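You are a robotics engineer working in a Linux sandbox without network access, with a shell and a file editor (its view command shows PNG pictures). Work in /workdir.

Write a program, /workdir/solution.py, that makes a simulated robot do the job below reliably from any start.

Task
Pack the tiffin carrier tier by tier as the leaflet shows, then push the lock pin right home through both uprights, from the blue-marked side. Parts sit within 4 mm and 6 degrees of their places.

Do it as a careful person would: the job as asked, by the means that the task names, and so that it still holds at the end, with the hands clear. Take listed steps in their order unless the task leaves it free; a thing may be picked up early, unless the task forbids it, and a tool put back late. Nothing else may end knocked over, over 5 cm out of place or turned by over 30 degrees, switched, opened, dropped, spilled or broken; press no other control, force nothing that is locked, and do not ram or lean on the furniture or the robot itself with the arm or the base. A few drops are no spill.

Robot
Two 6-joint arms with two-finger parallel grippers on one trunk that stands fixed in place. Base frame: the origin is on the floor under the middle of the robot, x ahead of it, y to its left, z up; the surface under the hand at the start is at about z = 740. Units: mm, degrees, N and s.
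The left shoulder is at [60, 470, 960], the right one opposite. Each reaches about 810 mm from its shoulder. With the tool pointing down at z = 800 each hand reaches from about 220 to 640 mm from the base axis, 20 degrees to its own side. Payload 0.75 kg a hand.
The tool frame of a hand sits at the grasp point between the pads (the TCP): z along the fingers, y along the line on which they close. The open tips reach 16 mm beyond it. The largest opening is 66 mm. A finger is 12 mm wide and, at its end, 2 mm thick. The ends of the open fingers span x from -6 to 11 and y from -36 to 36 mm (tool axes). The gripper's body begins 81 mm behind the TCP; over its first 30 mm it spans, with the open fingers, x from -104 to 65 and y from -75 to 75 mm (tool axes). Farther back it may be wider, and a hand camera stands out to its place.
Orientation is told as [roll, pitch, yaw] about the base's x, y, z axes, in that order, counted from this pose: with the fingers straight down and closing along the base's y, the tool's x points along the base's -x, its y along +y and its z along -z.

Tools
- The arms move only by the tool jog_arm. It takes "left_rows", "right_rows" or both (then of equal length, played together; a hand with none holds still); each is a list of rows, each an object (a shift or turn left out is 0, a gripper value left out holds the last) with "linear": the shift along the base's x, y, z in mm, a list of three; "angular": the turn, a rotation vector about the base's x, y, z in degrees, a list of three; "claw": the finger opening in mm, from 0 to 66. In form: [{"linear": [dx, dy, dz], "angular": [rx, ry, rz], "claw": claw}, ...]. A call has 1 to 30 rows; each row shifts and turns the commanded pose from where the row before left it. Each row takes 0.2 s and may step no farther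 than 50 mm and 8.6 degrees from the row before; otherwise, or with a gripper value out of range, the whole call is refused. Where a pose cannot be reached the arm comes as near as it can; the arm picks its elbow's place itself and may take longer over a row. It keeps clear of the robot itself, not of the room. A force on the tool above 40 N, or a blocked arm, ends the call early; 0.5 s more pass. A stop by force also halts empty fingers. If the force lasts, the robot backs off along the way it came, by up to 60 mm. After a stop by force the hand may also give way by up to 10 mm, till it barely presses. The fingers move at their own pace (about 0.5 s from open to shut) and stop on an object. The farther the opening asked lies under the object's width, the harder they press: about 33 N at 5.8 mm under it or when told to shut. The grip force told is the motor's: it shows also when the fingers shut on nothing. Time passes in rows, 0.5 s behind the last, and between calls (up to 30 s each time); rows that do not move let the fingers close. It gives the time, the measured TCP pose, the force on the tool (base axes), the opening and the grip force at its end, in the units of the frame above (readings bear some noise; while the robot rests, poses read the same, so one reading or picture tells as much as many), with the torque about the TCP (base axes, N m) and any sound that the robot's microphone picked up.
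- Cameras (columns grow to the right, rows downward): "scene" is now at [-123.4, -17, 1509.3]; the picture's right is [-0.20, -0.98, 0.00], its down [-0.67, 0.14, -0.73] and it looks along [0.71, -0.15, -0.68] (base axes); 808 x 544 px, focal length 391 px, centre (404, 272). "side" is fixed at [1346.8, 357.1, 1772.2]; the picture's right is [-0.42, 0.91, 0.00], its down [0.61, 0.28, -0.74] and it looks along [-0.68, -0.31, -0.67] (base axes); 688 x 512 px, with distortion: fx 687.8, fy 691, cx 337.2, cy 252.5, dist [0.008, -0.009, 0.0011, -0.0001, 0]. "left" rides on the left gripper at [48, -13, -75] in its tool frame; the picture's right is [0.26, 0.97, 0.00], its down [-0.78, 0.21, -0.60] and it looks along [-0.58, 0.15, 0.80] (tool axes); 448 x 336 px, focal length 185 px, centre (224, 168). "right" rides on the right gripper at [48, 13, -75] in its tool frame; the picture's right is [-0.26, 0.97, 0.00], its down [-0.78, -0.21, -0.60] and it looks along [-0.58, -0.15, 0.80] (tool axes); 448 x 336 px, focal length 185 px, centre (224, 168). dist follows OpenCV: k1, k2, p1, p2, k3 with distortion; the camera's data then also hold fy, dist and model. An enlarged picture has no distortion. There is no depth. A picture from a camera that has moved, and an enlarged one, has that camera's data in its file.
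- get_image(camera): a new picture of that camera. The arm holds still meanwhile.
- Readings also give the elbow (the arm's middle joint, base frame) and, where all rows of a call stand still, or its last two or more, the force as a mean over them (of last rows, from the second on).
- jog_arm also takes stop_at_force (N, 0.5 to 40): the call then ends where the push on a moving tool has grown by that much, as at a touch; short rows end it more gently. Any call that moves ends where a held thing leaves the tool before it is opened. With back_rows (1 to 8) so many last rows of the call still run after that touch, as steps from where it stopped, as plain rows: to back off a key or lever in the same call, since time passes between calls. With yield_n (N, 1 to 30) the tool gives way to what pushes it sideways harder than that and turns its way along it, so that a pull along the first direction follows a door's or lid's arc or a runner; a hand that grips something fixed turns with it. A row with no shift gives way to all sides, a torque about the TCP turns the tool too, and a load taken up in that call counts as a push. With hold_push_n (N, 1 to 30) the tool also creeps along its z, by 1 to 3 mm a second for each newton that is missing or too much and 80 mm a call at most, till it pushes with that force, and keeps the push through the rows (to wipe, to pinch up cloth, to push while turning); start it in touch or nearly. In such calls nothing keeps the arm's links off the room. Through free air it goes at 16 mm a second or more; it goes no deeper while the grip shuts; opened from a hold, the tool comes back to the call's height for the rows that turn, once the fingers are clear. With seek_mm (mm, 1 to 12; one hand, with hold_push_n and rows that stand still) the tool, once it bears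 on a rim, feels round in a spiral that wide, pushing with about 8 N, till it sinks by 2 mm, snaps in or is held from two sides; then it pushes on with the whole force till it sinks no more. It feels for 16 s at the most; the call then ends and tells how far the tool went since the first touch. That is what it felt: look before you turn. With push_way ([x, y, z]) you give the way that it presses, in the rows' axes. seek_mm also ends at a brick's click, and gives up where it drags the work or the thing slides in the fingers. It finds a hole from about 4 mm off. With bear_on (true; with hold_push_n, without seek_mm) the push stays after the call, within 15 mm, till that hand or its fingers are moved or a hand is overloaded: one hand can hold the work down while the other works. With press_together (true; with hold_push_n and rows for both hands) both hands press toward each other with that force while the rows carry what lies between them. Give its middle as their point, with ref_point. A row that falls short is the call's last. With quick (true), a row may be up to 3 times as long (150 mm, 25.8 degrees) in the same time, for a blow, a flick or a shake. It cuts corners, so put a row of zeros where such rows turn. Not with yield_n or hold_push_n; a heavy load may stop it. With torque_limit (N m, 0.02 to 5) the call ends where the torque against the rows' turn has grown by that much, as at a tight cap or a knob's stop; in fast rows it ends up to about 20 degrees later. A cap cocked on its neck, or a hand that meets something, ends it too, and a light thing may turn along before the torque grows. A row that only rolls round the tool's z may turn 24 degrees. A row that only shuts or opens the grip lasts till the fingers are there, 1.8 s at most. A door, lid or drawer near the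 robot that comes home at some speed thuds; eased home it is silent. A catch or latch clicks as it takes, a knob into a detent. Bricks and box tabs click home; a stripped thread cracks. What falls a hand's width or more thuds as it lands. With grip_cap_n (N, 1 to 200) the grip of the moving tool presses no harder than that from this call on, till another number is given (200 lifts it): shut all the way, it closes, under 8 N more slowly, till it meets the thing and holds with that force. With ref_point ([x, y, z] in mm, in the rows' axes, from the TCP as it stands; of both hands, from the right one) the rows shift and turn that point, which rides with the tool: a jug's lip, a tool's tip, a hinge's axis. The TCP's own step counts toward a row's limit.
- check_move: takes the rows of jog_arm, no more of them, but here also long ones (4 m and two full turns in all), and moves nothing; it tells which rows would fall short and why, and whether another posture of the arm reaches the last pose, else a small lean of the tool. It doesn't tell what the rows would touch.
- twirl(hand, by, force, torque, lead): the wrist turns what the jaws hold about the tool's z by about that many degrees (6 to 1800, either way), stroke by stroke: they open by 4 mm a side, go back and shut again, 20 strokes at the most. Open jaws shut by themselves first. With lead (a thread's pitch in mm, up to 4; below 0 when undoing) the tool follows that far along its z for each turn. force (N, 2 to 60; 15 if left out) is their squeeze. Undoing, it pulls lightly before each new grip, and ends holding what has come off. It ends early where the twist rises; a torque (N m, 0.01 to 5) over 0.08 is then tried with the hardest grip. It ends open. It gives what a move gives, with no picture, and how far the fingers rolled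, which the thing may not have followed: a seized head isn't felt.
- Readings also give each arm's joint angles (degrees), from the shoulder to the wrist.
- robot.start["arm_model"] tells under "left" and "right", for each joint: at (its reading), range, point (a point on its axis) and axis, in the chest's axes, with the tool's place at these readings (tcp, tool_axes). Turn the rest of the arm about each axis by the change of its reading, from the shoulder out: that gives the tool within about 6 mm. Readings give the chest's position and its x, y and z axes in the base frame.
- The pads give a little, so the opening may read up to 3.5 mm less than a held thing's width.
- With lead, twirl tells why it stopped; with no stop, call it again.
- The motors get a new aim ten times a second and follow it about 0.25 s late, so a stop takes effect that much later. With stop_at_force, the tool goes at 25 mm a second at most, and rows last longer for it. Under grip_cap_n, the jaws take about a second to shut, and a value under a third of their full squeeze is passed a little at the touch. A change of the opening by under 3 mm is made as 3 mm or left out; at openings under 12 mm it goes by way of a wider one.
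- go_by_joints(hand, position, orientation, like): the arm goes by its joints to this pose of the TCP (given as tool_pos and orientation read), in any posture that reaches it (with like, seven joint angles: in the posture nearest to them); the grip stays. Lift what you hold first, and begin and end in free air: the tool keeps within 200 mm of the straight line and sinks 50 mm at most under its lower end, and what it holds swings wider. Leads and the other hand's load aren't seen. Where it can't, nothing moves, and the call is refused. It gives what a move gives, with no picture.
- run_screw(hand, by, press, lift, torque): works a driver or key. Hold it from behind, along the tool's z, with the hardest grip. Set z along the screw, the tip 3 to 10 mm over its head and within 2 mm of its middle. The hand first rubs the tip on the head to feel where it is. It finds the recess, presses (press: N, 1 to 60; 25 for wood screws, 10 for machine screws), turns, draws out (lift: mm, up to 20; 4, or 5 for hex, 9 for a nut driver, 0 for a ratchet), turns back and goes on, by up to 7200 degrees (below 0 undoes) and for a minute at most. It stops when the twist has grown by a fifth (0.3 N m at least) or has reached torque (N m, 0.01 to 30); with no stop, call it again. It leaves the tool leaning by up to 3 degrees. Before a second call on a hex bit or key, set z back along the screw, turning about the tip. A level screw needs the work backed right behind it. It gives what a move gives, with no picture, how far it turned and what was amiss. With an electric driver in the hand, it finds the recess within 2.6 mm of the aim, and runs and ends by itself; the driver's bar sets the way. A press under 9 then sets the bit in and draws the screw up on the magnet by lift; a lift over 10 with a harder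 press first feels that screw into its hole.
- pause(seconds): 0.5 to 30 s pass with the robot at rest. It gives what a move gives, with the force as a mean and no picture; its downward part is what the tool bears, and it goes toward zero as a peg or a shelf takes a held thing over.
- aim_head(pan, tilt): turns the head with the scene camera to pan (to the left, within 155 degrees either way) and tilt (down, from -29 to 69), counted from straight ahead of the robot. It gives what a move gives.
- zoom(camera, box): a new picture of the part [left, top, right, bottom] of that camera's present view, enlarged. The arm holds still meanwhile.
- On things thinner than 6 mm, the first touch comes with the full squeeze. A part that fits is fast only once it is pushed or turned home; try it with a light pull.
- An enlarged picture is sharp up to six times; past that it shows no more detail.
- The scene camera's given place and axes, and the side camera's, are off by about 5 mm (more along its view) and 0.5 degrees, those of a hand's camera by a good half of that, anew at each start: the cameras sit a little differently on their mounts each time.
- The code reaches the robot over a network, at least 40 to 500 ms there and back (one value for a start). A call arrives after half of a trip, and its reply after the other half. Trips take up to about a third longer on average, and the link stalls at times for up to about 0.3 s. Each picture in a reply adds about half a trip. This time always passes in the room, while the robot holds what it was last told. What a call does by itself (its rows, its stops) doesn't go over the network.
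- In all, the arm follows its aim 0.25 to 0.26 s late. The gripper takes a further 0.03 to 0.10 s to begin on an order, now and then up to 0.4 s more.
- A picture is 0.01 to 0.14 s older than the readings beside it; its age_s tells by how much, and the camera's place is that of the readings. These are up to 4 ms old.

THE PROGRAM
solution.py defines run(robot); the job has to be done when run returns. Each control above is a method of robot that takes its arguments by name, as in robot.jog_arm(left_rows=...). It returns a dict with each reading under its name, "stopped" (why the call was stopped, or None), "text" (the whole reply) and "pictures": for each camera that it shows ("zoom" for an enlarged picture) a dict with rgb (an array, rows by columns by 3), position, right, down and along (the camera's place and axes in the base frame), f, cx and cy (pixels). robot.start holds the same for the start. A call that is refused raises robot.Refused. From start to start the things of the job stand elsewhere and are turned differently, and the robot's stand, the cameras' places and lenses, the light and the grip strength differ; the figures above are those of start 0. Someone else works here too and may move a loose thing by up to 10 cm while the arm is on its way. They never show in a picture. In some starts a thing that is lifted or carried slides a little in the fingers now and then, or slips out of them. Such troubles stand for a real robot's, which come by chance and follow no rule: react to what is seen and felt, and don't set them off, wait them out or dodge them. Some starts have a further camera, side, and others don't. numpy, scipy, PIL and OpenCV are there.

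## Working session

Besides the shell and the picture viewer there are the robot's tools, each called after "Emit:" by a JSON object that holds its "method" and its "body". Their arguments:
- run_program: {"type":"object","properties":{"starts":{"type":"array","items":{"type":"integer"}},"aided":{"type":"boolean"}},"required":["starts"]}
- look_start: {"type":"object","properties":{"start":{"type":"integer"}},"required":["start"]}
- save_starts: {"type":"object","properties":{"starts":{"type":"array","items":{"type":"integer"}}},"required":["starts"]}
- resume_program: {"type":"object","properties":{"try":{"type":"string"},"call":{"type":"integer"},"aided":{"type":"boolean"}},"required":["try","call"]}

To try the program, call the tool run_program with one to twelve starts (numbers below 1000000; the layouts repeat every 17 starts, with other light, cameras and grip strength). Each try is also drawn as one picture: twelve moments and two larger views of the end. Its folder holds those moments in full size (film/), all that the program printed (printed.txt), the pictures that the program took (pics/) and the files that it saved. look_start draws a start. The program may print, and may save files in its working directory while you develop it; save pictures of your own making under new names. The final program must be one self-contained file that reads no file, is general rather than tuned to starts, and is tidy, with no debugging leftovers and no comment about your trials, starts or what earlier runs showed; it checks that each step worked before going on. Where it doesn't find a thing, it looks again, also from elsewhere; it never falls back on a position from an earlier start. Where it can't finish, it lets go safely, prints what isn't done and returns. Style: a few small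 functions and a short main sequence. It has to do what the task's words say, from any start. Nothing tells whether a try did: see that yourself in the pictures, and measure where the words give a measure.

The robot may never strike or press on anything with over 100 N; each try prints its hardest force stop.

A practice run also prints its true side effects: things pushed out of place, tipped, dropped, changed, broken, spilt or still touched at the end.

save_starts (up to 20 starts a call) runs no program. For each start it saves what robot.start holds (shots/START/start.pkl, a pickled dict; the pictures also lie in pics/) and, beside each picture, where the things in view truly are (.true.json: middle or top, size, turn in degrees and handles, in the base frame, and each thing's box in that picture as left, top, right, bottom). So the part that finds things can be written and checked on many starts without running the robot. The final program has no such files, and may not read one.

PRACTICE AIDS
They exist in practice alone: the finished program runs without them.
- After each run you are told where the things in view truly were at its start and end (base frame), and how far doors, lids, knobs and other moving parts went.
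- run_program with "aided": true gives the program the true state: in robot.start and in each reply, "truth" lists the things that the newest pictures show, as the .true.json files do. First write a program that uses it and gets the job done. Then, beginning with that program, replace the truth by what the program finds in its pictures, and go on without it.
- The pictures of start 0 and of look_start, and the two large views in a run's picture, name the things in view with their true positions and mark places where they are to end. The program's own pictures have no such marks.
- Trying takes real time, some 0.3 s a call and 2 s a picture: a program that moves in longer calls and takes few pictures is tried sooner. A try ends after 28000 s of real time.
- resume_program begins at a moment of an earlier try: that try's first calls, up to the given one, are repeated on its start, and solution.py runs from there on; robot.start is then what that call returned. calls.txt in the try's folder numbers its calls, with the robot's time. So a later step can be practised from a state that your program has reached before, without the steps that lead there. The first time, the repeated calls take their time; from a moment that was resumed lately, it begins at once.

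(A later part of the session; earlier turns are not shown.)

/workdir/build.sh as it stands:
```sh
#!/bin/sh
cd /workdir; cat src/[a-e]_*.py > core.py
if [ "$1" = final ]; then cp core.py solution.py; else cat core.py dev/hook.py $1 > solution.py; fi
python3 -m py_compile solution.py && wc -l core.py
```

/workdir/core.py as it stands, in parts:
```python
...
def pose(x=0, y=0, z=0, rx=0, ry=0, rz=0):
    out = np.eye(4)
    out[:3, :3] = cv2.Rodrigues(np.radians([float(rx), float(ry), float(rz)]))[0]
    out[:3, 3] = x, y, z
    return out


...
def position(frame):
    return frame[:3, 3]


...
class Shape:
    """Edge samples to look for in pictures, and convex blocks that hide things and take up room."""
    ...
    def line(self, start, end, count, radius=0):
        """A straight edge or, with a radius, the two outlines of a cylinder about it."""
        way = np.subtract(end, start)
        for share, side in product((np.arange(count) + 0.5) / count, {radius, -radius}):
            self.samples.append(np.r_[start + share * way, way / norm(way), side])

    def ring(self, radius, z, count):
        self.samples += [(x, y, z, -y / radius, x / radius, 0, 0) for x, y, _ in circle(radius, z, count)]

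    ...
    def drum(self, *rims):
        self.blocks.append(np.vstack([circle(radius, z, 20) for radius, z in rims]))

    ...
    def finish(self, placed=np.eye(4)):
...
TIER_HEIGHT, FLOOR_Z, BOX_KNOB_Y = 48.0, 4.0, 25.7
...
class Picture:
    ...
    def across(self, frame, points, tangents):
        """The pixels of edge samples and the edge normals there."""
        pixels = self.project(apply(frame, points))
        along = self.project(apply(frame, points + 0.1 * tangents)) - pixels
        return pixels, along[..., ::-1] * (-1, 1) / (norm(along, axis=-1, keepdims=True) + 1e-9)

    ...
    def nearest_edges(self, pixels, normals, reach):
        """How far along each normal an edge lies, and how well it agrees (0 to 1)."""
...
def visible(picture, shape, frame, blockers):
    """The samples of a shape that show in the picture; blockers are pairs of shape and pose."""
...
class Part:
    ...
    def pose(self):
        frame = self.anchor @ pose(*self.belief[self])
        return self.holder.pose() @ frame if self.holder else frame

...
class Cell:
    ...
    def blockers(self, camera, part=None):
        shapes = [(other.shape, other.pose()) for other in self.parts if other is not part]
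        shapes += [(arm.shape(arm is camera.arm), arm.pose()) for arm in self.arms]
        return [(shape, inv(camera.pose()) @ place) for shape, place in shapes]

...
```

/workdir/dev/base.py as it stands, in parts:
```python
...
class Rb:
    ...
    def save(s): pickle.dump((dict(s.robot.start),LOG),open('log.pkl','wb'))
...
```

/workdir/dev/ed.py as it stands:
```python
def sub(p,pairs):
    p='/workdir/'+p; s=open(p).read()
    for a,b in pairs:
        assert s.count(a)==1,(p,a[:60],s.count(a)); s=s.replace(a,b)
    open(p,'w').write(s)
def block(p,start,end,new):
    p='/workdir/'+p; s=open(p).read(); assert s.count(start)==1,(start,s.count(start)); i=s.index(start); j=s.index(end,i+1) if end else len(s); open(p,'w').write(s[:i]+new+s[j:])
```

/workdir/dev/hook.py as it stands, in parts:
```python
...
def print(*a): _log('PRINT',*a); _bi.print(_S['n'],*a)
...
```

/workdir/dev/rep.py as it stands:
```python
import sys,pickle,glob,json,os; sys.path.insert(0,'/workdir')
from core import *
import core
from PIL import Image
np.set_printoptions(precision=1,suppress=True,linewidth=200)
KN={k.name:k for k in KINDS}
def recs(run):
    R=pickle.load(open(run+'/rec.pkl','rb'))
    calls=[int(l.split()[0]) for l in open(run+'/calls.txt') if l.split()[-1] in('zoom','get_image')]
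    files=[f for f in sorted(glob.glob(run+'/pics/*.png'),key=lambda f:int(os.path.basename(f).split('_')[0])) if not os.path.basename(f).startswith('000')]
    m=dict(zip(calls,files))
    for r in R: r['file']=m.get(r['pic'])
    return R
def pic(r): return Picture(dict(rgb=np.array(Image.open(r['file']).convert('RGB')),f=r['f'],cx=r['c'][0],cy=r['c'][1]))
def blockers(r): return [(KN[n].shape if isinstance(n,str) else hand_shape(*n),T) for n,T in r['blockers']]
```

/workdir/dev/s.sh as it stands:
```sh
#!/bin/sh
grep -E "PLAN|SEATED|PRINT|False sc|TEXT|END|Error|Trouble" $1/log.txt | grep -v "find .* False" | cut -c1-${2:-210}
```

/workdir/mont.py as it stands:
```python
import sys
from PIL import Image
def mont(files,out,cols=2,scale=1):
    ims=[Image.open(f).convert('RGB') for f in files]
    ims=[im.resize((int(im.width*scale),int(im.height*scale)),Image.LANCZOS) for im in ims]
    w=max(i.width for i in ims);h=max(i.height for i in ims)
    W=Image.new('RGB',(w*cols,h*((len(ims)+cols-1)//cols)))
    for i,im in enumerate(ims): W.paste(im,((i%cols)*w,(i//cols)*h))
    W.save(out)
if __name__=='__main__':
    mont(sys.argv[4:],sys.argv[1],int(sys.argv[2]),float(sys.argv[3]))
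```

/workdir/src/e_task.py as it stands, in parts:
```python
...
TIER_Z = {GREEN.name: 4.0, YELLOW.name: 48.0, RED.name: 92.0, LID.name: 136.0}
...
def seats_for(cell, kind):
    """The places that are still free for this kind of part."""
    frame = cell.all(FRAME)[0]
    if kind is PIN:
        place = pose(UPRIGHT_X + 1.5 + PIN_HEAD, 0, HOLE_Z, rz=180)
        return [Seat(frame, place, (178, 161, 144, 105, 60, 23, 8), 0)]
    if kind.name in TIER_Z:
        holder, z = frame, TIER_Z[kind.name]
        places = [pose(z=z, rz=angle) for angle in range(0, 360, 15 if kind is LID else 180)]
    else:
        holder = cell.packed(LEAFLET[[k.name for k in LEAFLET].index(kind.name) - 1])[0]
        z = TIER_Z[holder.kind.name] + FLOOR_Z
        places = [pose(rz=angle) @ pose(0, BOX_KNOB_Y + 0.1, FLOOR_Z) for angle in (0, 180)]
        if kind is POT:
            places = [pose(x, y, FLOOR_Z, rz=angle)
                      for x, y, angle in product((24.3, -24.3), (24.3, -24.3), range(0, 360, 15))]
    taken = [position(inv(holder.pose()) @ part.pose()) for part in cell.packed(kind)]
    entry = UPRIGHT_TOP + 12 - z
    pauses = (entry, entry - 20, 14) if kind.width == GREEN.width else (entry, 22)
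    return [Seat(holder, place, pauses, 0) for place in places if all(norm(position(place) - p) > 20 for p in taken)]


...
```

```bash
cd /workdir && dev/s.sh runs/015_start9 200 | tail -32 | grep -v SEATED; grep -E "^(37[0-7]|40[0-9]|410) " runs/015_start9/log.txt | cut -c1-190 ; cd runs/015_start9; python3 ../../mont.py /workdir/pics/m.png 4 0.8 o0159.jpg o0163.jpg o0372.jpg o0375.jpg o0404.jpg o0408.jpg 2>&1 | tail -1; ls film
```

```text
165  227 PRINT Looking again: the right arm was stopped: stopped in row 10 (right hand): the held thing left the tool; the commanded pose is now the measured one
182  237 PLAN rice box 2 ('1.3', 'right', 'lean 12', array([ 493.3, -249.7,  752.3]), array([324.7, -65.6, 748. ]), '-110', '0.0')
192  264 PLAN rice box 2 ('1.5', 'right', 'lean 13', array([ 494. , -250.5,  771.9]), array([324.7, -65.6, 748. ]), '-110', '0.0')
208  287 PRINT Looking again: the rice box is not seated
224  298 PLAN rice box 2 ('1.7', 'right', 'lean 12', array([324.7, -63.5, 752.1]), array([325.4, -65.6, 747.1]), '-110', '0.0')
235  330 PLAN rice box 2 ('1.2', 'right', 'lean 12', array([327.5, -65.3, 927. ]), array([325.2, -65.5, 747.1]), '-110', '0.0')
251  349 PRINT Looking again: the rice box is not seated
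267  360 PLAN rice box 2 ('1.8', 'right', 'lean 12', array([324.9, -64.1, 751.8]), array([325.6, -65.4, 747.1]), '-110', '0.0')
278  393 PLAN rice box 2 ('1.3', 'right', 'lean 13', array([326.3, -65.8, 926.5]), array([325.5, -65.3, 747.1]), '-110', '0.0')
308  427 PRINT Looking again: the rice box is not seated
324  437 PLAN rice box 2 ('1.7', 'right', 'lean 12', array([325.4, -64.7, 752.2]), array([325.9, -65.1, 746.9]), '-110', '0.0')
335  470 PLAN rice box 2 ('1.1', 'right', 'lean 13', array([324.6, -68.5, 926.7]), array([325.9, -65.2, 746.9]), '-110', '0.0')
351  489 PRINT Looking again: the rice box is not seated
367  500 PLAN rice box 2 ('1.8', 'right', 'lean 12', array([325. , -63.3, 752.1]), array([326.1, -65.1, 746.9]), '-110', '0.0')
376  526 TEXT ['stopped in row 6 (right hand): the held thing left the tool; the commanded pose is now the measured one']
377  527 PRINT Looking again: the right arm was stopped: stopped in row 6 (right hand): the held thing left the tool; the commanded pose is now the measured one
398  538 PLAN rice box 2 ('2.3', 'right', 'lean 12', array([ 555.8, -174.4,  752.6]), array([277.6, -47.6, 747.2]), '70', '0.0')
408  573 PLAN rice box 2 ('1.3', 'right', 'lean 12', array([ 557.8, -175.4,  769.6]), array([277.7, -47.6, 747.2]), '70', '0.0')
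409  575 TEXT ['stopped in row 4 (right hand): the held thing left the tool; the commanded pose is now the measured one']
410  576 PRINT Looking again: the right arm was stopped: stopped in row 4 (right hand): the held thing left the tool; the commanded pose is now the measured one
    raise Trouble('out of tries')
<run_path>.Trouble: out of tries
431  588 END real 424 cpu 100
370  518  claw 30 29.8
371  518    right/rice box True sc 0.72 n 140 d [-0.5  0.3  1.   0.4  1.  -0.1] err [-4.3  1.6  2.4] h1.0 l0.9/0
372  520  move right 5 to [336.8 -68.4 824.7] miss [ 1.2 -0.2 -1.4] [0.5 0.  0.1] q [50. 38. 80. 13. 66. 67.] F [2.3, 0.7, 3.2]
373  520    right/rice box True sc 0.73 n 128 d [-0.4  0.  -0.1  0.7  0.4 -0. ] err [-4.4  1.6  2.3] h1.0 l1.4/0
374  522  move right 5 to [328.5 -65.2 791.3] miss [-0.3  0.1 -0.5] [-0.1 -0.  -0. ] q [51. 40. 83. 14. 60. 66.] F [1.2, -0.9, 2.5]
375  523  claw 0 13.8
376  526 TEXT ['stopped in row 6 (right hand): the held thing left the tool; the commanded pose is now the measured one']
377  527 PRINT Looking again: the right arm was stopped: stopped in row 6 (right hand): the held thing left the tool; the commanded pose is now the measured one
377  527 REGROUP
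400  563  move right 46 to [ 563.2 -186.1  864.2] miss [-0.5 -0.2 -2.4] [ 0.  -0.1  0. ] q [ 25.  51.  47.  10.  80. -25.] F [-2.5, -0.9, 3.4]
401  565  claw 30 30.0
402  565    right/rice box True sc 0.69 n 153 d [-3.4 -1.9 -2.8  0.4  0.3 -0.1] err [-3.9  3.8  1.1] h0.3 l8.8/9
403  567  move right 6 to [ 566.5 -180.6  824. ] miss [ 1.1 -0.8 -0.5] [0.1 0.  0. ] q [ 26.  56.  46.  10.  76. -25.] F [-15.5, -7.8, 1.3]
404  567    right/rice box True sc 0.65 n 130 d [-0.2 -0.3 -0.1  0.1 -0.1 -0. ] err [-3.7  3.8  1. ] h0.3 l8.9/9
405  569  move right 5 to [ 565.4 -174.4  789.6] miss [ 0.5  0.1 -0.2] [ 0.2  0.  -0. ] q [ 27.  59.  46.  10.  73. -24.] F [1.1, -0.4, 3.0]
406  571  claw 0 13.8
407  573  move right 6 to [ 563.5 -174.4  807.1] miss [-1.3 -0.5 -6.8] [-0.3  0.6  0. ] q [ 27.  58.  45.  10.  76. -24.] F [3.9, 0.9, -7.4]
408  573    right/rice box True sc 0.76 n 113 d [ 0.5 -0.3 -0.1  0.2 -0.1 -0.3] err [-3.3  3.5  1.7] h-0.1 l9.5/9
408  573 PLAN rice box 2 ('1.3', 'right', 'lean 12', array([ 557.8, -175.4,  769.6]), array([277.7, -47.6, 747.2]), '70', '0.0')
408  573 PUT rice box
408  573   room 7
408  573   room 10
408  573   room 15
408  573   room 15
408  573   room 15
409  575 TEXT ['stopped in row 4 (right hand): the held thing left the tool; the commanded pose is now the measured one']
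410  576 PRINT Looking again: the right arm was stopped: stopped in row 4 (right hand): the held thing left the tool; the commanded pose is now the measured one
410  576 REGROUP
FileNotFoundError: [Errno 2] No such file or directory: 'o0372.jpg'
00_0s.png
01_32s.png
02_64s.png
03_98s.png
04_146s.png
05_180s.png
06_243s.png
07_301s.png
08_392s.png
09_506s.png
10_545s.png
11_602s.png
```

```bash
cd /workdir && cat > dev/r2.py <<'E'
from rep import *
import core
# floor ring height and divider height from recorded close views
R=[r for run in('015_start9','015_start0') for r in recs('/workdir/runs/'+run) if r['kind'] and 'tier' in r['kind'] and r['ok'] and r['score']>.62]
R=[r for r in R if not any(n in('rice box',) and norm(position(T)-position(r['pose']))<60 for n,T in r['blockers'])]
print(len(R))
def prof(make,vals,sel):
    out=np.zeros(len(vals))
    for r in sel:
        p=pic(r); sh=KN[r['kind']].shape
        for i,v in enumerate(vals):
            s=Shape(); make(s,v); s.drum((1,0),(1,1)); s.finish()
            P,Tn=visible(p,s,r['pose'],blockers(r)+[(sh,r['pose'])])
            if len(P)>5:
                u,n=p.across(r['pose'],P,Tn); out[i]+=p.nearest_edges(u,n,1.)[1].mean()
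    return (100*out/len(sel)).round()
for cam in('scene','left'):
    sel=[r for r in R if r['tag'].startswith(cam)][::2][:14]
    v=np.arange(4,9,.5); print(cam,len(sel),'floor',v,prof(lambda s,z:s.ring(57.7,z,60),v,sel))
    v=np.arange(18,24,.5); print('div',v,prof(lambda s,z:[s.line((-50,y,z),(50,y,z),20) for y in(1.2,-1.2)],v,sel))
    v=np.arange(0,9,1.); print('foot',v,prof(lambda s,z:s.ring(60,z,60),v,sel))
E
cd dev; python3 r2.py; python3 - <<'E'
from ed import *
sub('src/e_task.py',[("z = TIER_Z[holder.kind.name] + FLOOR_Z","z = TIER_Z[holder.kind.name] + 6"),("BOX_KNOB_Y + 0.1, FLOOR_Z)","BOX_KNOB_Y + 0.5, 6)"),("pose(x, y, FLOOR_Z, rz","pose(x, y, 6, rz")])
E
cd ..; ./build.sh
```

```text
89
scene 14 floor [4.  4.5 5.  5.5 6.  6.5 7.  7.5 8.  8.5] [64. 77. 72. 52. 29. 15. 11. 17. 23. 28.]
div [18.  18.5 19.  19.5 20.  20.5 21.  21.5 22.  22.5 23.  23.5] [19. 25. 35. 59. 58. 50. 41. 36. 37. 41. 38. 31.]
foot [0. 1. 2. 3. 4. 5. 6. 7. 8.] [39. 39. 40. 33. 56. 86. 61. 38. 29.]
left 14 floor [4.  4.5 5.  5.5 6.  6.5 7.  7.5 8.  8.5] [63. 76. 70. 51. 34. 27. 25. 32. 35. 36.]
div [18.  18.5 19.  19.5 20.  20.5 21.  21.5 22.  22.5 23.  23.5] [20. 22. 34. 69. 75. 68. 52. 36. 28. 38. 49. 53.]
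foot [0. 1. 2. 3. 4. 5. 6. 7. 8.] [48. 52. 63. 68. 67. 87. 77. 64. 50.]
1337 core.py
```

Emit:
{"method": "run_program", "body": {"starts": [1,0], "aided": true}}

```text
start 1: the program ran to its end; ended at 947 s after 646 calls; force stops 0; side effects: none; picture: runs/016_start1/film.png
truly, at the start (base frame, mm): tiffin frame middle [535.0, 14.0, 829.0], turned -37.0 degrees; green tier middle [461.0, 228.0, 773.0], turned 48.0 degrees; rice box middle [667.0, -165.0, 766.0], turned 72.0 degrees; rice box middle [675.0, -396.0, 764.0], turned -34.0 degrees; yellow tier middle [455.0, 373.0, 773.0], turned -42.0 degrees; chutney pot middle [525.0, -484.0, 757.0], turned -173.0 degrees; chutney pot middle [477.0, -234.0, 766.0], turned -90.0 degrees; chutney pot middle [477.0, -306.0, 766.0], turned -90.0 degrees; chutney pot middle [677.0, -289.0, 763.0], turned 92.0 degrees; red tier middle [600.0, 380.0, 773.0], turned 48.0 degrees; curry box middle [554.0, -201.0, 766.0], turned -90.0 degrees; curry box middle [554.0, -339.0, 766.0], turned -90.0 degrees; tiffin lid middle [607.0, 234.0, 762.0], turned -87.0 degrees; lock pin middle [413.0, -272.0, 761.0], turned 91.0 degrees; tier board middle [531.0, 304.0, 744.0], turned -87.0 degrees; pot board middle [525.0, -270.0, 750.0], turned -90.0 degrees
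truly, at the end (base frame, mm): tiffin frame middle [364.0, -23.0, 829.0], turned -120.0 degrees; green tier middle [365.0, -23.0, 768.0], turned -120.0 degrees; rice box middle [390.0, -37.0, 767.0], turned -121.0 degrees; rice box middle [341.0, -8.0, 767.0], turned 60.0 degrees; yellow tier middle [365.0, -24.0, 811.0], turned -120.0 degrees; chutney pot middle [398.0, -14.0, 810.0], turned -143.0 degrees; chutney pot middle [356.0, 8.0, 810.0], turned -30.0 degrees; chutney pot middle [374.0, -59.0, 810.0], turned 150.0 degrees; chutney pot middle [329.0, -34.0, 810.0], turned -117.0 degrees; red tier middle [364.0, -25.0, 854.0], turned 60.0 degrees; curry box middle [391.0, -38.0, 853.0], turned -120.0 degrees; curry box middle [339.0, -11.0, 853.0], turned 60.0 degrees; tiffin lid middle [365.0, -26.0, 886.0], turned -116.0 degrees; lock pin middle [361.0, -28.0, 903.0], turned -80.0 degrees
39 Looking again: the frame is not held well
582 Looking again: there is no way to move the lock pin
587 Looking again: there is no way to move the lock pin
590 Looking again: there is no way to move the lock pin

start 0: the program ran to its end; ended at 1498 s after 743 calls; force stops 0; side effects: none; picture: runs/016_start0/film.png
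truly, at the start (base frame, mm): tiffin frame middle [528.0, -103.0, 829.0], turned -121.0 degrees; green tier middle [397.0, 118.0, 773.0], turned 47.0 degrees; rice box middle [398.0, -572.0, 757.0], turned -169.0 degrees; rice box middle [584.0, -439.0, 766.0], turned -90.0 degrees; yellow tier middle [392.0, 264.0, 773.0], turned -43.0 degrees; chutney pot middle [352.0, -58.0, 757.0], turned 2.0 degrees; chutney pot middle [429.0, -345.0, 766.0], turned 83.0 degrees; chutney pot middle [427.0, -406.0, 766.0], turned -90.0 degrees; chutney pot middle [354.0, -163.0, 757.0], turned -118.0 degrees; red tier middle [538.0, 269.0, 773.0], turned 47.0 degrees; curry box middle [548.0, -328.0, 766.0], turned 169.0 degrees; curry box middle [504.0, -439.0, 766.0], turned -90.0 degrees; tiffin lid middle [609.0, 77.0, 762.0], turned -172.0 degrees; lock pin middle [363.0, -372.0, 761.0], turned 93.0 degrees; pot board middle [475.0, -370.0, 750.0], turned -90.0 degrees; tier board middle [468.0, 194.0, 744.0], turned -88.0 degrees
truly, at the end (base frame, mm): tiffin frame middle [359.0, -42.0, 829.0], turned -104.0 degrees; green tier middle [360.0, -42.0, 768.0], turned 76.0 degrees; rice box middle [390.0, -50.0, 767.0], turned -104.0 degrees; rice box middle [332.0, -36.0, 767.0], turned 76.0 degrees; yellow tier middle [360.0, -44.0, 811.0], turned -103.0 degrees; chutney pot middle [341.0, -14.0, 810.0], turned 19.0 degrees; chutney pot middle [389.0, -25.0, 810.0], turned 115.0 degrees; chutney pot middle [378.0, -75.0, 810.0], turned 178.0 degrees; chutney pot middle [330.0, -62.0, 810.0], turned -144.0 degrees; red tier middle [360.0, -44.0, 854.0], turned -104.0 degrees; curry box middle [331.0, -35.0, 853.0], turned 76.0 degrees; curry box middle [390.0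, -51.0, 853.0], turned -104.0 degrees; tiffin lid middle [361.0, -43.0, 886.0], turned -109.0 degrees; lock pin middle [357.0, -48.0, 903.0], turned -122.0 degrees
336 Looking again: the chutney pot is not under the hand
377 Looking again: the chutney pot is not seated
627 Looking again: the lid is not seated
```

```bash
cd /workdir && dev/s.sh runs/016_start1 150 | grep -vE "PLAN (rice|curry|chutney|green|red|yellow)" | cut -c1-200; dev/s.sh runs/016_start0 330 | grep -E "lid|pin|PRINT|False|END" | cut -c1-260
```

```text
 25   20 PLAN frame 211 ('7.1', 'right', 'lean 45', array([534.9,  26.2, 739.8]), array([358., -18., 740.]), '-120', '0.3')
 36   53 PLAN frame 211 ('1.7', 'right', 'lean 46', array([530.1,  17.7, 748.2]), array([358., -18., 740.]), '-135', '0.5')
 39   61    right/frame False sc 0.55 0.47 n 40 d [-1.1 -0.4  0.   2.   0.1 -6. ] err [-14.3  22.3  -5.5] h0.5 l1.4/15
 39   61 PRINT Looking again: the frame is not held well
 40   61    right/frame False sc 0.46 0.46 n 44 d [-0.4 -0.2  0.   0.6 -0.1 -3.6] err [-14.4  22.3  -5.5] h0.5 l1.4/15
 59   74 PLAN frame 92 ('0.3', 'right', 'lean 0', array([379.8, -49.7, 740.2]), array([358., -18., 740.]), '-120', '0.1')
 69  102 PLAN frame 92 ('0.2', 'right', 'lean 1', array([374.3, -57.4, 756. ]), array([358., -18., 740.]), '-120', '0.1')
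 98  126 PLAN frame 0 None
140  179 SEATED green tier True [0.1 0.  1.1 0.4 0.1 0.1] TRUE [([360.0, -30.0, 829.0], -120.0, 0, [740.0, 919.0]), ([360.0, -30.0, 769.0], -121.0, 1,
146  187 SEATED green tier True [-0.1  0.4 -0.8 -0.4  0.  -0.7] TRUE [([360.0, -30.0, 829.0], -120.0, 0, [740.0, 919.0]), ([360.0, -30.0, 768.0], -121
173  234 SEATED rice box True [ 2.2 -1.1  0.5 -0.9 -0.3 -0. ] TRUE [([360.0, -30.0, 829.0], -120.0, 0, [740.0, 919.0]), ([337.0, -14.0, 767.0], 59.0, 
179  241 SEATED rice box True [ 1.5 -1.2  0.2 -0.6  0.2 -0.1] TRUE [([360.0, -30.0, 829.0], -120.0, 0, [740.0, 919.0]), ([337.0, -15.0, 767.0], 59.0, 
230  318 SEATED rice box True [-1.5 -0.7  0.6  0.1  0.7  0.5] TRUE [([360.0, -30.0, 829.0], -120.0, 0, [740.0, 919.0]), ([386.0, -44.0, 767.0], -121.0
236  325 SEATED rice box True [-1.1 -1.2  1.3  0.5  0.4  0.2] TRUE [([360.0, -30.0, 829.0], -120.0, 0, [740.0, 919.0]), ([386.0, -44.0, 767.0], -121.0
274  374 SEATED yellow tier True [-0.4 -1.3  0.6 -0.3  0.4 -0.3] TRUE [([360.0, -30.0, 829.0], -120.0, 0, [740.0, 919.0]), ([361.0, -31.0, 813.0], -12
280  381 SEATED yellow tier True [-0.3 -1.2 -1.9  0.3  0.1 -0.3] TRUE [([360.0, -30.0, 829.0], -120.0, 0, [740.0, 919.0]), ([361.0, -31.0, 811.0], -12
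306  454 SEATED chutney pot True [-0.4  1.8  1.   1.   0.6 -0.1] TRUE [([360.0, -30.0, 829.0], -120.0, 0, [740.0, 919.0]), ([394.0, -21.0, 810.0], -14
312  461 SEATED chutney pot True [-0.   1.4  0.7  0.2  0.5 -0.1] TRUE [([360.0, -30.0, 829.0], -120.0, 0, [740.0, 919.0]), ([394.0, -21.0, 810.0], -14
333  520 SEATED chutney pot True [-0.9 -1.  -0.1 -1.6  0.3  0.3] TRUE [([360.0, -30.0, 829.0], -120.0, 0, [740.0, 919.0]), ([393.0, -21.0, 810.0], -14
339  527 SEATED chutney pot True [-0.5 -0.9 -0.1 -0.6  0.3  0.2] TRUE [([360.0, -30.0, 829.0], -120.0, 0, [740.0, 919.0]), ([394.0, -21.0, 810.0], -14
360  582 SEATED chutney pot True [-0.1  0.4  0.4 -0.3  1.2  0.1] TRUE [([360.0, -30.0, 829.0], -120.0, 0, [740.0, 919.0]), ([393.0, -21.0, 810.0], -14
366  590 SEATED chutney pot True [ 0.7  0.8  0.2 -0.5  0.8  0.1] TRUE [([360.0, -30.0, 829.0], -120.0, 0, [740.0, 919.0]), ([393.0, -21.0, 810.0], -14
394  629 SEATED chutney pot True [ 2.1  1.5  0.2 -0.2  0.   0.1] TRUE [([360.0, -30.0, 829.0], -120.0, 0, [740.0, 919.0]), ([393.0, -21.0, 810.0], -14
400  636 SEATED chutney pot True [ 1.9  1.4  0.  -0.   0.5 -0.2] TRUE [([360.0, -30.0, 829.0], -120.0, 0, [740.0, 919.0]), ([393.0, -21.0, 810.0], -14
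442  690 SEATED red tier True [-2.8 -0.   0.1 -0.4  0.2 -0.4] TRUE [([360.0, -30.0, 829.0], -120.0, 0, [740.0, 919.0]), ([358.0, -32.0, 856.0], 60.0, 
448  698 SEATED red tier True [-1.5 -0.1 -2.1  0.2 -0.1 -0.3] TRUE [([360.0, -30.0, 829.0], -120.0, 0, [740.0, 919.0]), ([359.0, -32.0, 854.0], 60.0, 
485  750 SEATED curry box True [-0.5 -0.4  0.4 -0.9 -0.5 -0.6] TRUE [([360.0, -30.0, 829.0], -120.0, 0, [740.0, 919.0]), ([334.0, -18.0, 853.0], 60.0,
491  757 SEATED curry box True [-0.5 -0.4  0.1 -0.5 -0.2 -0.3] TRUE [([360.0, -30.0, 829.0], -120.0, 0, [740.0, 919.0]), ([334.0, -18.0, 853.0], 60.0,
513  785 SEATED curry box True [-1.9  0.2  0.5  0.6  0.5  0.2] TRUE [([360.0, -30.0, 829.0], -120.0, 0, [740.0, 919.0]), ([385.0, -45.0, 853.0], -120.
519  793 SEATED curry box True [-2.  -0.2  0.8  0.2  0.3  0.1] TRUE [([360.0, -30.0, 829.0], -120.0, 0, [740.0, 919.0]), ([385.0, -45.0, 853.0], -120.
519  793 PLAN lid 24 ('0.9', 'left', 'lean 12', array([596.4, 242. , 757.7]), array([359.3, -20.5, 875.7]), '-30', '0.0')
531  821 PLAN lid 24 ('0.6', 'left', 'lean 12', array([605.8, 247.1, 768.9]), array([359.3, -20.5, 875.8]), '-30', '0.0')
551  840 SEATED lid False [ 3.  -2.5  5.5 -0.7 -1.5  0.1] TRUE [([360.0, -30.0, 829.0], -120.0, 0, [740.0, 919.0]), ([364.0, -34.0, 891.0], -117.0, 2,
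568  854 SEATED lid False [ 0.6 -3.3  2.1 -0.5 -1.9 -0.7] TRUE [([360.0, -30.0, 829.0], -120.0, 0, [740.0, 919.0]), ([362.0, -33.0, 887.0], -116.0, 1,
582  869 SEATED lid True [ 0.2 -1.9  0.   0.5 -0.4 -0.6] TRUE [([360.0, -30.0, 829.0], -120.0, 0, [740.0, 919.0]), ([361.0, -33.0, 886.0], -116.0, 0, 
582  869 PLAN lock pin 1 None
582  869 PLAN lock pin 1 None
582  869 PLAN lock pin 1 ('0.5', 'right', 'lean 0', array([ 416.4, -342. ,  756.6]), array([317.7, -93. , 903.4]), '60', '0.0')
582  869 PLAN lock pin 0 None
582  869 PRINT Looking again: there is no way to move the lock pin
587  880 PLAN lock pin 1 None
587  880 PLAN lock pin 1 None
587  880 PLAN lock pin 1 ('0.5', 'right', 'lean 0', array([ 416.8, -342.2,  756.3]), array([317.8, -92.9, 903.4]), '60', '0.0')
587  880 PLAN lock pin 0 None
587  880 PRINT Looking again: there is no way to move the lock pin
590  880 PLAN lock pin 1 None
590  880 PLAN lock pin 1 None
590  880 PLAN lock pin 1 ('0.5', 'right', 'lean 0', array([ 416.8, -342.2,  756.2]), array([317.8, -93. , 903.4]), '60', '0.0')
590  880 PLAN lock pin 0 None
590  880 PRINT Looking again: there is no way to move the lock pin
593  880 PLAN lock pin 1 ('3.9', 'right', 'lean 0', array([ 416.7, -342.2,  756.3]), array([317.8, -93. , 903.4]), '60', '0.0')
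603  901 PLAN lock pin 1 ('0.6', 'right', 'lean 1', array([ 413.4, -338.3,  784.7]), array([317.7, -92.9, 903.5]), '60', '0.0')
638  930 SEATED lock pin True [ 0.1  0.3 -0.7 -0.2  0.2  0.1] TRUE [([364.0, -23.0, 829.0], -120.0, 0, [740.0, 919.0]), ([361.0, -28.0, 903.0], 145.0,
644  937 SEATED lock pin True [-0.1  1.  -1.  -0.3  0.  -0.1] TRUE [([364.0, -23.0, 829.0], -120.0, 0, [740.0, 919.0]), ([361.0, -28.0, 903.0], -80.0,
646  947 END real 733 cpu 198
336  717    right/chutney pot False sc 0.03 0.03 n 123 d [-0.8 -0.4  1.7  0.3  1.1 -0. ] err [-95.2  27.   -0.5] h0.0 l1.0/0
336  717 PRINT Looking again: the chutney pot is not under the hand
344  728    scene/chutney pot False sc 0.18 0.06 n 91 d [12.5 38.6  9.1 -3.   6.4 -0.1] err [-95.2  27.   -0.5] h0.0 l1.0/0
377  822 SEATED chutney pot False [-0.6  3.7  0.3 -0.2  1.1 -0.1] TRUE [([359.0, -42.0, 829.0], -104.0, 0, [740.0, 919.0]), ([340.0, -13.0, 810.0], 18.0, 0, [793.0, 827.0]), ([388.0, -25.0, 810.0], 115.0, 0, [793.0, 827.0]), ([380.0, -72.0, 810.0], 178.0, 0, [
377  822 PRINT Looking again: the chutney pot is not seated
568 1198 PLAN lid 24 ('5.6', 'left', 'lean 24', array([597.6,  77.7, 757.2]), array([356.9, -41.6, 875.7]), '-13', '0.0')
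584 1238 PLAN lid 24 ('0.0', 'left', 'lean 25', array([606. ,  77.6, 771.2]), array([356.9, -41.5, 875.7]), '-13', '0.0')
599 1261 SEATED lid False [ 1.1 -3.1  3.2 -2.4 -2.6 -0.4] TRUE [([359.0, -42.0, 829.0], -104.0, 0, [740.0, 919.0]), ([362.0, -46.0, 888.0], 174.0, 3, [871.0, 905.0])]
621 1289 SEATED lid True [ 0.8 -2.1  2.4 -1.6 -2.1 -0.1] TRUE [([359.0, -42.0, 829.0], -104.0, 0, [740.0, 919.0]), ([362.0, -45.0, 888.0], 175.0, 2, [872.0, 903.0])]
627 1299 SEATED lid False [ 2.1 -1.6  1.3 -0.8 -3.   0. ] TRUE [([359.0, -42.0, 829.0], -104.0, 0, [740.0, 919.0]), ([362.0, -45.0, 888.0], 175.0, 2, [872.0, 903.0])]
627 1299 PRINT Looking again: the lid is not seated
633 1312 PLAN lid 24 ('0.1', 'right', 'lean 0', array([356.5, -44.1, 879.8]), array([357.7, -41.7, 875.7]), '-28', '0.0')
643 1341 PLAN lid 24 ('0.1', 'right', 'lean 1', array([357.8, -45.3, 926.2]), array([357.5, -41.7, 875.7]), '62', '0.0')
675 1382 SEATED lid True [-0.8  2.9  3.3 -0.2 -0.1  0.1] TRUE [([359.0, -42.0, 829.0], -104.0, 0, [740.0, 919.0]), ([361.0, -43.0, 887.0], -109.0, 1, [873.0, 900.0])]
681 1393 SEATED lid True [-1.   0.5  1.3 -1.3  0.1  0.2] TRUE [([359.0, -42.0, 829.0], -104.0, 0, [740.0, 919.0]), ([361.0, -43.0, 886.0], -109.0, 0, [873.0, 899.0])]
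681 1393 PLAN lock pin 1 ('4.8', 'right', 'lean 0', array([ 363.2, -451.4,  758.1]), array([ 338.1, -122.7,  903.4]), '77', '0.0')
695 1421 PLAN lock pin 1 ('0.5', 'right', 'lean 1', array([ 371.5, -449.4,  788.6]), array([ 338.1, -122.6,  903.4]), '77', '0.0')
735 1474 SEATED lock pin True [ 0.1  1.1  1.3  0.1  0.3 -0.2] TRUE [([359.0, -42.0, 829.0], -104.0, 0, [740.0, 919.0]), ([357.0, -48.0, 904.0], -5.0, 90, [891.0, 917.0])]
741 1485 SEATED lock pin True [-0.1  1.5 -0.3  0.1 -0.2 -0.4] TRUE [([359.0, -42.0, 829.0], -104.0, 0, [740.0, 919.0]), ([357.0, -48.0, 903.0], -122.0, 90, [891.0, 915.0])]
743 1498 END real 1003 cpu 240
```

View /workdir/runs/016_start1/film.png

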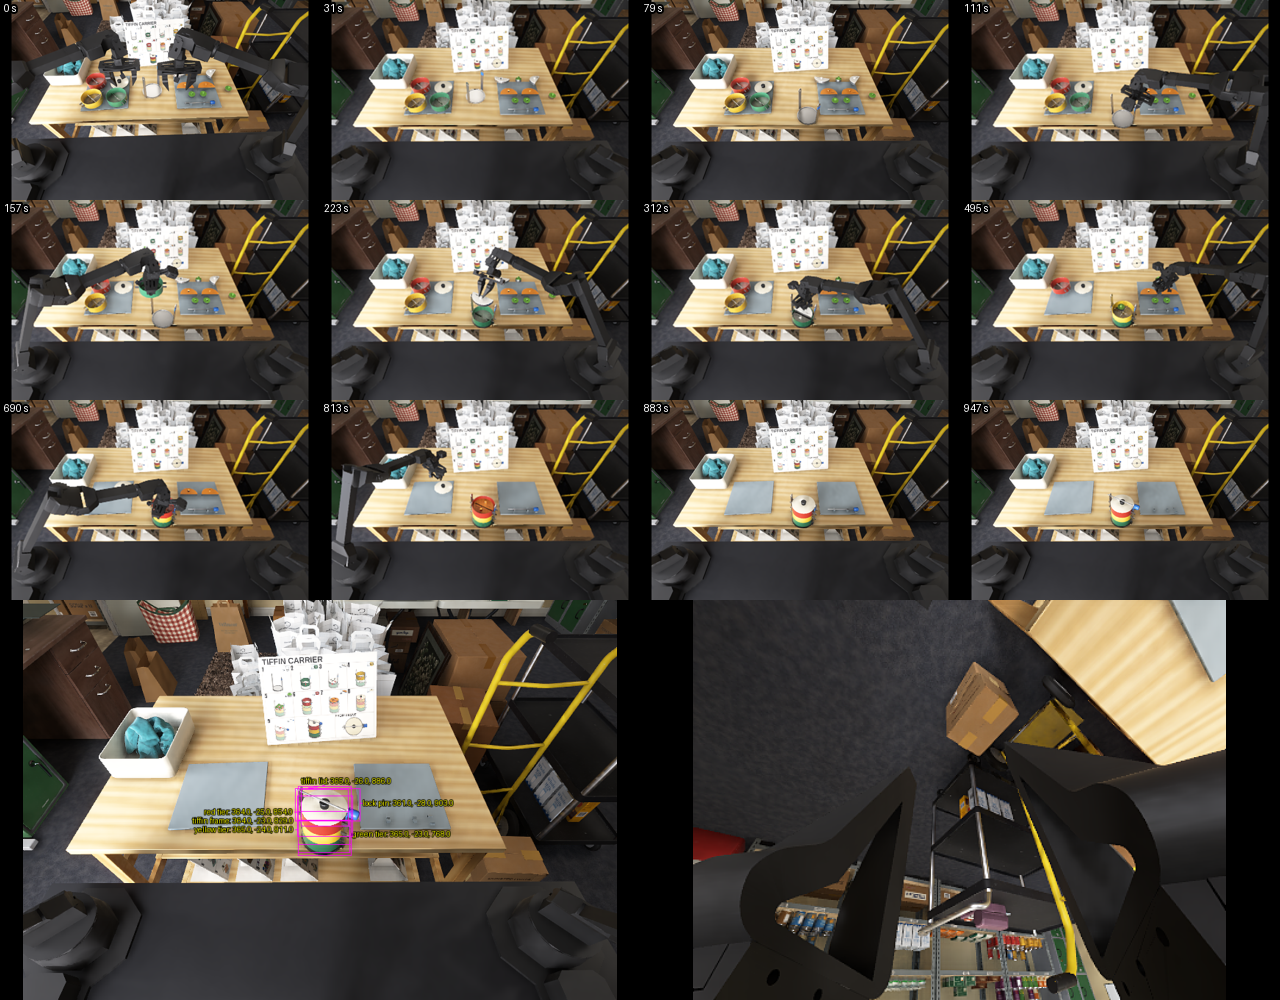

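```bash
cd /workdir && awk '$1>=603' runs/016_start1/log.txt | grep -v room | cut -c1-170 | sed 's/ q \[[^]]*\]//' | head -75; cd runs/016_start1; ls o06[0-4]*.jpg | tr '\n' ' '
```

```text
603  901    right/lock pin True sc 0.85 n 123 d [ 1.2 -1.5  1.   0.2 -0.1  0.3] err [ 1.   9.7 -1.5] h-83.0 l0.4/90
603  901 PLAN lock pin 1 ('0.6', 'right', 'lean 1', array([ 413.4, -338.3,  784.7]), array([317.7, -92.9, 903.5]), '60', '0.0')
603  901 PUT lock pin
604  908  move right 28 to [ 227.3 -245.9  916.6] miss [-0.8  0.6  1.5] [0.3 0.1 0.5] F [1.6, 0.9, 3.8]
605  908    right/lock pin True sc 0.91 n 132 d [ 0.  -0.  -0.1 -0.  -0.  -0.1] err [-0.1 10.4 -0.7] h-84.5 l0.3/90
605  908 LINE_UP lock pin 178 1.5
606  909  move right 1 to [ 228.9 -247.3  914.9] miss [ 0.4  0.2 -0. ] [-0.   0.   0.1] F [-1.3, 1.9, 3.4]
607  909    right/frame True sc 0.81 n 203 d [ 0.2 -1.3 -0.9 -0.2 -0.4  0.1] err [-0.6  9.7  0.4] h0.1 l0.1/0
607  909    right/red tier True sc 0.77 n 93 d [ 0.7 -0.4 -0.3  0.1 -0.1  0.3] err [-0.9 10.2 -0.5] h0.2 l0.4/0
607  909    right/lock pin True sc 0.89 n 132 d [ 0.1 -0.  -0.2 -0.  -0.1  0. ] err [-0.2  9.6 -0.5] h-86.0 l0.4/90
608  909    scene/frame True sc 0.75 n 276 d [ 0.   0.2  0.   0.   0.  -0.1] err [-0.3  9.6  0.4] h0.2 l0.1/0
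608  909    scene/red tier True sc 0.71 n 123 d [ 0.1 -0.2 -0.1  0.4 -0.   0. ] err [-0.6 10.  -0.5] h0.1 l0.4/0
608  909    scene/lock pin True sc 0.75 n 82 d [ 0.3 -0.8  0.6  0.   0.3  0.4] err [ 0.4  9.5 -0.4] h-84.8 l0.2/90
608  909 LINE_UP lock pin 161 1.5
609  911  move right 3 to [ 236.6 -234.5  914.1] miss [-1.2 -1.6 -0.8] [-0.   0.2  0.1] F [-3.8, -7.3, -3.4]
610  911    right/frame True sc 0.81 n 204 d [ 0.2 -0.2 -0.   0.1 -0.2 -0.1] err [-0.2  9.6  0.4] h0.2 l0.1/0
610  911    right/red tier True sc 0.78 n 96 d [ 0.5 -0.4 -0.1  0.  -0.   0.2] err [-0.5 10.2 -0.5] h0.2 l0.4/0
610  911    right/lock pin True sc 0.92 n 132 d [ 0.   0.  -0.2 -0.  -0.1 -0.2] err [ 0.3  9.2 -0.1] h-78.9 l0.1/90
611  911    scene/frame True sc 0.75 n 276 d [ 0.2 -0.  -0.1  0.   0.  -0.1] err [-0.2  9.6  0.4] h0.3 l0.1/0
611  911    scene/red tier True sc 0.72 n 123 d [ 0.1 -0.1 -0.2  0.3 -0.   0. ] err [-0.5 10.  -0.5] h0.2 l0.5/0
611  911    scene/lock pin True sc 0.70 n 81 d [ 0.3 -0.1  0.1 -0.   0.   0.1] err [ 0.4  9.4 -0.1] h-78.8 l0.0/90
611  911 LINE_UP lock pin 144 1.5
612  913  move right 3 to [ 243.3 -223.2  912.5] miss [-2.8 -5.2 -2.6] [-0.2  1.   0.1] F [-7.5, -11.6, -2.0]
613  914  move right 1 to [ 247.6 -216.8  914.9] miss [ 1.5  1.3 -0.2] [ 0.2 -0.2 -0.1] F [-4.3, -6.9, -2.8]
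614  914    right/frame True sc 0.76 n 213 d [-1.5 -0.7  1.1 -0.1  0.   0.2] err [-3.9  3.1  0.3] h0.4 l0.1/0
614  914    right/red tier True sc 0.72 n 92 d [ 2.4  0.1  0.7 -0.   0.3  0.6] err [-3.9  4.3 -0.5] h0.6 l0.5/0
614  914    right/lock pin True sc 0.90 n 127 d [-0.2  0.  -0.1  0.  -0.3 -0.1] err [-0.   7.6 -1.2] h-101.7 l0.5/90
615  914    scene/frame True sc 0.72 0.45 n 259 d [-6.6  0.3 -0.   0.   0.  -0.3] err [-0.   9.4  0.3] h0.4 l0.1/0
615  914    scene/red tier True sc 0.71 n 123 d [ 0.1 -0.2 -0.2  0.4 -0.   0. ] err [-0.3  9.8 -0.5] h0.3 l0.5/0
615  914    scene/lock pin True sc 0.75 n 73 d [-0.  -0.6  0.3  0.   0.1  0.1] err [ 0.3  7.4 -1.2] h-101.7 l0.4/90
616  916  move right 2 to [ 250.6 -210.4  915.6] miss [-0.3  1.1  0.5] [ 0.  -0.4  0.1] F [-4.9, -6.6, -2.1]
617  916  move right 1 to [ 251.2 -210.6  915.8] miss [0.3 0.9 0.7] [-0.2 -0.3 -0. ] F [-4.8, -5.5, -1.6]
618  917  move right 1 to [ 251.  -211.   915.3] miss [0.1 0.5 0.2] [0.2 0.1 0.1] F [-3.3, -6.9, -2.6]
619  917    right/frame True sc 0.81 n 212 d [ 1.8  0.1 -1.3  0.1 -0.4  0. ] err [-0.   9.   0.3] h0.4 l0.1/0
619  917    right/red tier True sc 0.75 n 94 d [ 0.2 -0.4 -0.5  0.2 -0.2  0.2] err [-0.3  9.4 -0.6] h0.5 l0.5/0
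619  917    right/lock pin True sc 0.91 n 124 d [-0.1  0.1 -0.  -0.  -0.2  0. ] err [-0.1  8.2 -0.1] h-76.5 l0.4/91
620  917    scene/frame True sc 0.76 n 272 d [-0.5 -0.2 -0.   0.   0.  -0.1] err [0.1 9.3 0.3] h0.5 l0.1/0
620  917    scene/red tier True sc 0.71 n 123 d [ 0.1 -0.1 -0.2  0.3 -0.  -0. ] err [-0.2  9.8 -0.6] h0.4 l0.5/0
620  917    scene/lock pin True sc 0.71 n 75 d [ 0.6 -0.   0.1 -0.   0.1  0.3] err [ 0.1  8.9 -0.2] h-76.5 l0.2/91
620  917 LINE_UP lock pin 105 1.5
621  920  move right 5 to [ 269.7 -177.1  915. ] miss [-0.7  0.4 -0.1] [ 0.2 -0.  -0. ] F [-4.4, -7.4, 0.0]
622  920    right/frame True sc 0.83 n 187 d [ 0.2 -0.1 -0.2  0.2  0.1 -0. ] err [0.1 9.3 0.2] h0.4 l0.1/0
622  920    right/red tier True sc 0.74 n 92 d [ 0.5 -0.2 -0.3  0.2 -0.2  0.1] err [-0.2  9.8 -0.6] h0.4 l0.5/0
622  920    right/lock pin True sc 0.89 n 115 d [-0.1  0.   0.1 -0.   0.3 -0.1] err [0.3 8.9 0.1] h-73.6 l0.3/91
623  920    scene/frame True sc 0.75 n 271 d [ 0.  -0.2 -0.1  0.   0.  -0.1] err [0.1 9.4 0.2] h0.5 l0.1/0
623  920    scene/red tier True sc 0.70 n 120 d [ 0.1 -0.1 -0.2  0.3 -0.1  0. ] err [-0.2  9.8 -0.6] h0.4 l0.6/0
623  920    scene/lock pin True sc 0.76 n 72 d [ 0.2  0.2 -0.1 -0.  -0.   0. ] err [0.3 9.1 0. ] h-73.6 l0.3/91
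623  920 LINE_UP lock pin 60 1.5
624  922  move right 6 to [ 291.5 -138.1  915.1] miss [-0.9  0.4  0.2] [-0.3  0.2  0. ] F [-4.7, -8.0, -1.5]
625  922    right/frame True sc 0.85 n 149 d [-0.6  0.4 -0.3  0.2  0.  -0.1] err [0.2 9.5 0.2] h0.3 l0.1/0
625  922    right/red tier True sc 0.74 n 74 d [ 0.5  0.  -0.5  0.1 -0.2  0.3] err [-0.1 10.  -0.6] h0.4 l0.6/0
625  922    right/lock pin True sc 0.89 n 120 d [-0.1 -0.   0.2 -0.  -0.1  0. ] err [-0.   8.7  0.5] h-72.6 l0.5/91
626  922    scene/frame True sc 0.75 n 270 d [ 0.2 -0.1 -0.   0.   0.   0. ] err [0.1 9.5 0.2] h0.4 l0.1/0
626  922    scene/red tier True sc 0.69 n 121 d [ 0.  -0.1 -0.1  0.3 -0.1  0. ] err [-0.2  9.9 -0.7] h0.4 l0.6/0
626  922    scene/lock pin True sc 0.76 n 64 d [ 0.2  0.3 -0.2 -0.  -0.   0. ] err [-0.1  8.8  0.3] h-72.6 l0.5/91
626  922 LINE_UP lock pin 23 1.5
627  925  move right 5 to [ 310.6 -107.1  914.7] miss [-0.1 -0.9 -0.2] [ 0.2 -0.4  0.1] F [-5.9, -10.4, -1.1]
628  925    right/frame True sc 0.76 n 157 d [ 0.1 -0.6  0.3  0.1  0.1 -0.1] err [-0.1  9.5  0.2] h0.3 l0.1/0
628  925    right/red tier None sc 0.00 n 0 d [0. 0. 0. 0. 0. 0.] err [-0.4  9.9 -0.7] h0.3 l0.6/0
628  925    right/lock pin True sc 0.87 n 120 d [-0.1 -0.   0.2  0.   0.3 -0.1] err [-0.2  9.1 -0.4] h-91.7 l0.1/90
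629  925    scene/frame True sc 0.76 n 220 d [-0.   0.1  0.  -0.  -0.   0.2] err [0.  9.5 0.2] h0.4 l0.1/0
629  925    scene/red tier True sc 0.71 n 108 d [ 0.1 -0.2 -0.   0.3 -0.   0.1] err [-0.2  9.9 -0.7] h0.4 l0.6/0
629  925    scene/lock pin True sc 0.80 n 64 d [ 0.3  0.  -0.1  0.   0.1 -0.1] err [ 0.   9.2 -0.5] h-91.7 l0.1/90
629  925 LINE_UP lock pin 8 1.2
630  926  move right 2 to [317.9 -93.3 914.6] miss [-0.2  0.1 -0.4] [-0.2  0.  -0.2] F [-5.2, -10.5, -1.3]
631  926    right/frame True sc 0.76 n 179 d [ 0.7 -0.1  0.4  0.1 -0.1  0. ] err [-0.   9.3  0.2] h0.5 l0.1/0
631  926    right/red tier None sc 0.00 n 0 d [-0. -0.  0. -0.  0. -0.] err [-0.4  9.7 -0.7] h0.4 l0.6/0
631  926    right/lock pin True sc 0.87 n 117 d [-0.2  0.   0.1  0.   0.   0. ] err [ 0.2  9.9 -0.4] h-85.4 l0.3/90
632  926    scene/frame True sc 0.76 n 217 d [-0.1 -0.  -0.1  0.  -0.   0. ] err [0.  9.4 0.2] h0.5 l0.1/0
632  926    scene/red tier True sc 0.73 n 108 d [ 0.1 -0.2 -0.   0.2 -0.   0.1] err [-0.2  9.8 -0.7] h0.4 l0.6/0
632  926    scene/lock pin True sc 0.83 n 63 d [-0.1 -0.  -0.   0.   0.  -0. ] err [ 0.3  9.9 -0.4] h-84.4 l0.3/90
633  928  move right 1 to [318.8 -92.7 914.5] miss [ 0.5  0.7 -0.4] [ 0.1  0.  -0.2] F [6.5, 7.1, -1.8]
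634  928    right/frame True sc 0.77 n 180 d [-0.6 -0.1  0.1  0.   0.1 -0. ] err [0.2 9.7 0.2] h0.4 l0.1/0
634  928    right/red tier None sc 0.00 n 0 d [-0.  0.  0.  0.  0.  0.] err [-0.1 10.1 -0.7] h0.4 l0.6/0
634  928    right/lock pin True sc 0.86 n 119 d [-0.1 -0.   0.1  0.   0.1  0. ] err [ 0.4 10.2 -1. ] h-93.3 l0.1/90
o0603.jpg o0605.jpg o0607.jpg o0608.jpg o0610.jpg o0611.jpg o0614.jpg o0615.jpg o0619.jpg o0620.jpg o0622.jpg o0623.jpg o0625.jpg o0626.jpg o0628.jpg o0629.jpg o0631.jpg o0632.jpg o0634.jpg o0635.jpg o0637.jpg o0638.jpg o0643.jpg o0644.jpg 
```

```bash
cd /workdir/runs/016_start1; python3 - <<'E'
from PIL import Image
W=Image.new('RGB',(1616,544*2+336*1))
for i,f in enumerate(['o0611','o0615','o0638','o0644']): W.paste(Image.open(f+'.jpg'),((i%2)*808,(i//2)*544))
for i,f in enumerate(['o0610','o0625','o0637']): W.paste(Image.open(f+'.jpg'),(i*448,1088))
W.save('/workdir/pics/m.png')
E
awk '$1>=635' log.txt | grep -v room | cut -c1-170 | sed 's/ q \[[^]]*\]//' | grep -v tier | head -22
```

```text
635  928    scene/frame True sc 0.77 n 217 d [ 0.3  0.  -0.1 -0.   0.   0. ] err [0.1 9.5 0.2] h0.5 l0.1/0
635  928    scene/lock pin True sc 0.82 n 64 d [-0.  -0.1  0.1  0.  -0.1 -0.1] err [ 0.5  9.1 -0.8] h-95.3 l0.3/90
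636  930  move right 4 to [322.6 -86.1 914.7] miss [-0.7 -1.6 -0.2] [ 0.3  0.1 -0.2] F [-6.6, -12.0, -1.8]
637  930    right/frame True sc 0.78 n 180 d [ 0.7 -0.  -0.2  0.  -0.  -0.1] err [-0.1  9.   0.2] h0.4 l0.1/0
637  930    right/lock pin True sc 0.84 n 111 d [ 0.1 -0.  -0.5  0.1  0.4 -0.1] err [ 0.   9.8 -1.1] h-85.4 l0.5/90
638  930    scene/frame True sc 0.77 n 217 d [-0.5 -0.  -0.1  0.   0.   0.1] err [0.1 9.4 0.1] h0.4 l0.1/0
638  930    scene/lock pin True sc 0.84 n 60 d [-0.1 -0.  -0.  -0.1 -0.3 -0. ] err [ 0.1  9.9 -0.7] h-84.4 l0.2/90
638  930 SEATED lock pin True [ 0.1  0.3 -0.7 -0.2  0.2  0.1] TRUE [([364.0, -23.0, 829.0], -120.0, 0, [740.0, 919.0]), ([361.0, -28.0, 903.0], 145.0, 90, [890.0, 916.0])
638  930 LET_GO lock pin frame
639  932  claw 31 30.8
640  934  move right 6 to [323.7 -84.7 936.7] miss [ 0.7 -0.   1.6] [ 0.3 -0.4  0. ] F [-0.2, -0.6, -5.3]
641  935  claw 44 43.8
642  937  move right 6 to [322.9 -85.4 994. ] miss [ 0.6 -1.1  0.2] [ 0.1  0.2 -0. ] F [0.1, -0.3, -5.1]
643  937    right/frame True sc 0.72 n 162 d [ 0.4 -0.5 -0.2 -0.  -0.1 -0. ] err [-0.1  9.6  0.1] h0.4 l0.1/0
643  937    right/lock pin True sc 0.78 n 114 d [-1.9  1.4 -1.  -0.  -0.  -0.4] err [-0.1  9.8 -0.5] h140.4 l0.3/90
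644  937    scene/frame True sc 0.75 n 247 d [-0.1 -0.2 -0.2  0.1 -0.  -0.2] err [0.2 9.4 0.1] h0.5 l0.1/0
644  937    scene/lock pin True sc 0.83 n 130 d [-0.3 -0.1 -0.1  0.   0.1  0. ] err [-0.2  9.8 -0.8] h140.4 l0.2/90
644  937 SEATED lock pin True [-0.1  1.  -1.  -0.3  0.  -0.1] TRUE [([364.0, -23.0, 829.0], -120.0, 0, [740.0, 919.0]), ([361.0, -28.0, 903.0], -80.0, 90, [891.0, 915.0])
644  937 PARK
644  937 PARK
646  947  move right 43 to [ 212.  -603.4 1096.2] miss [ 1.5 -3.9  6.3] [-0.1 -0.6  0.3] F [4.7, -3.2, 4.6]
646  947 END real 733 cpu 198
```

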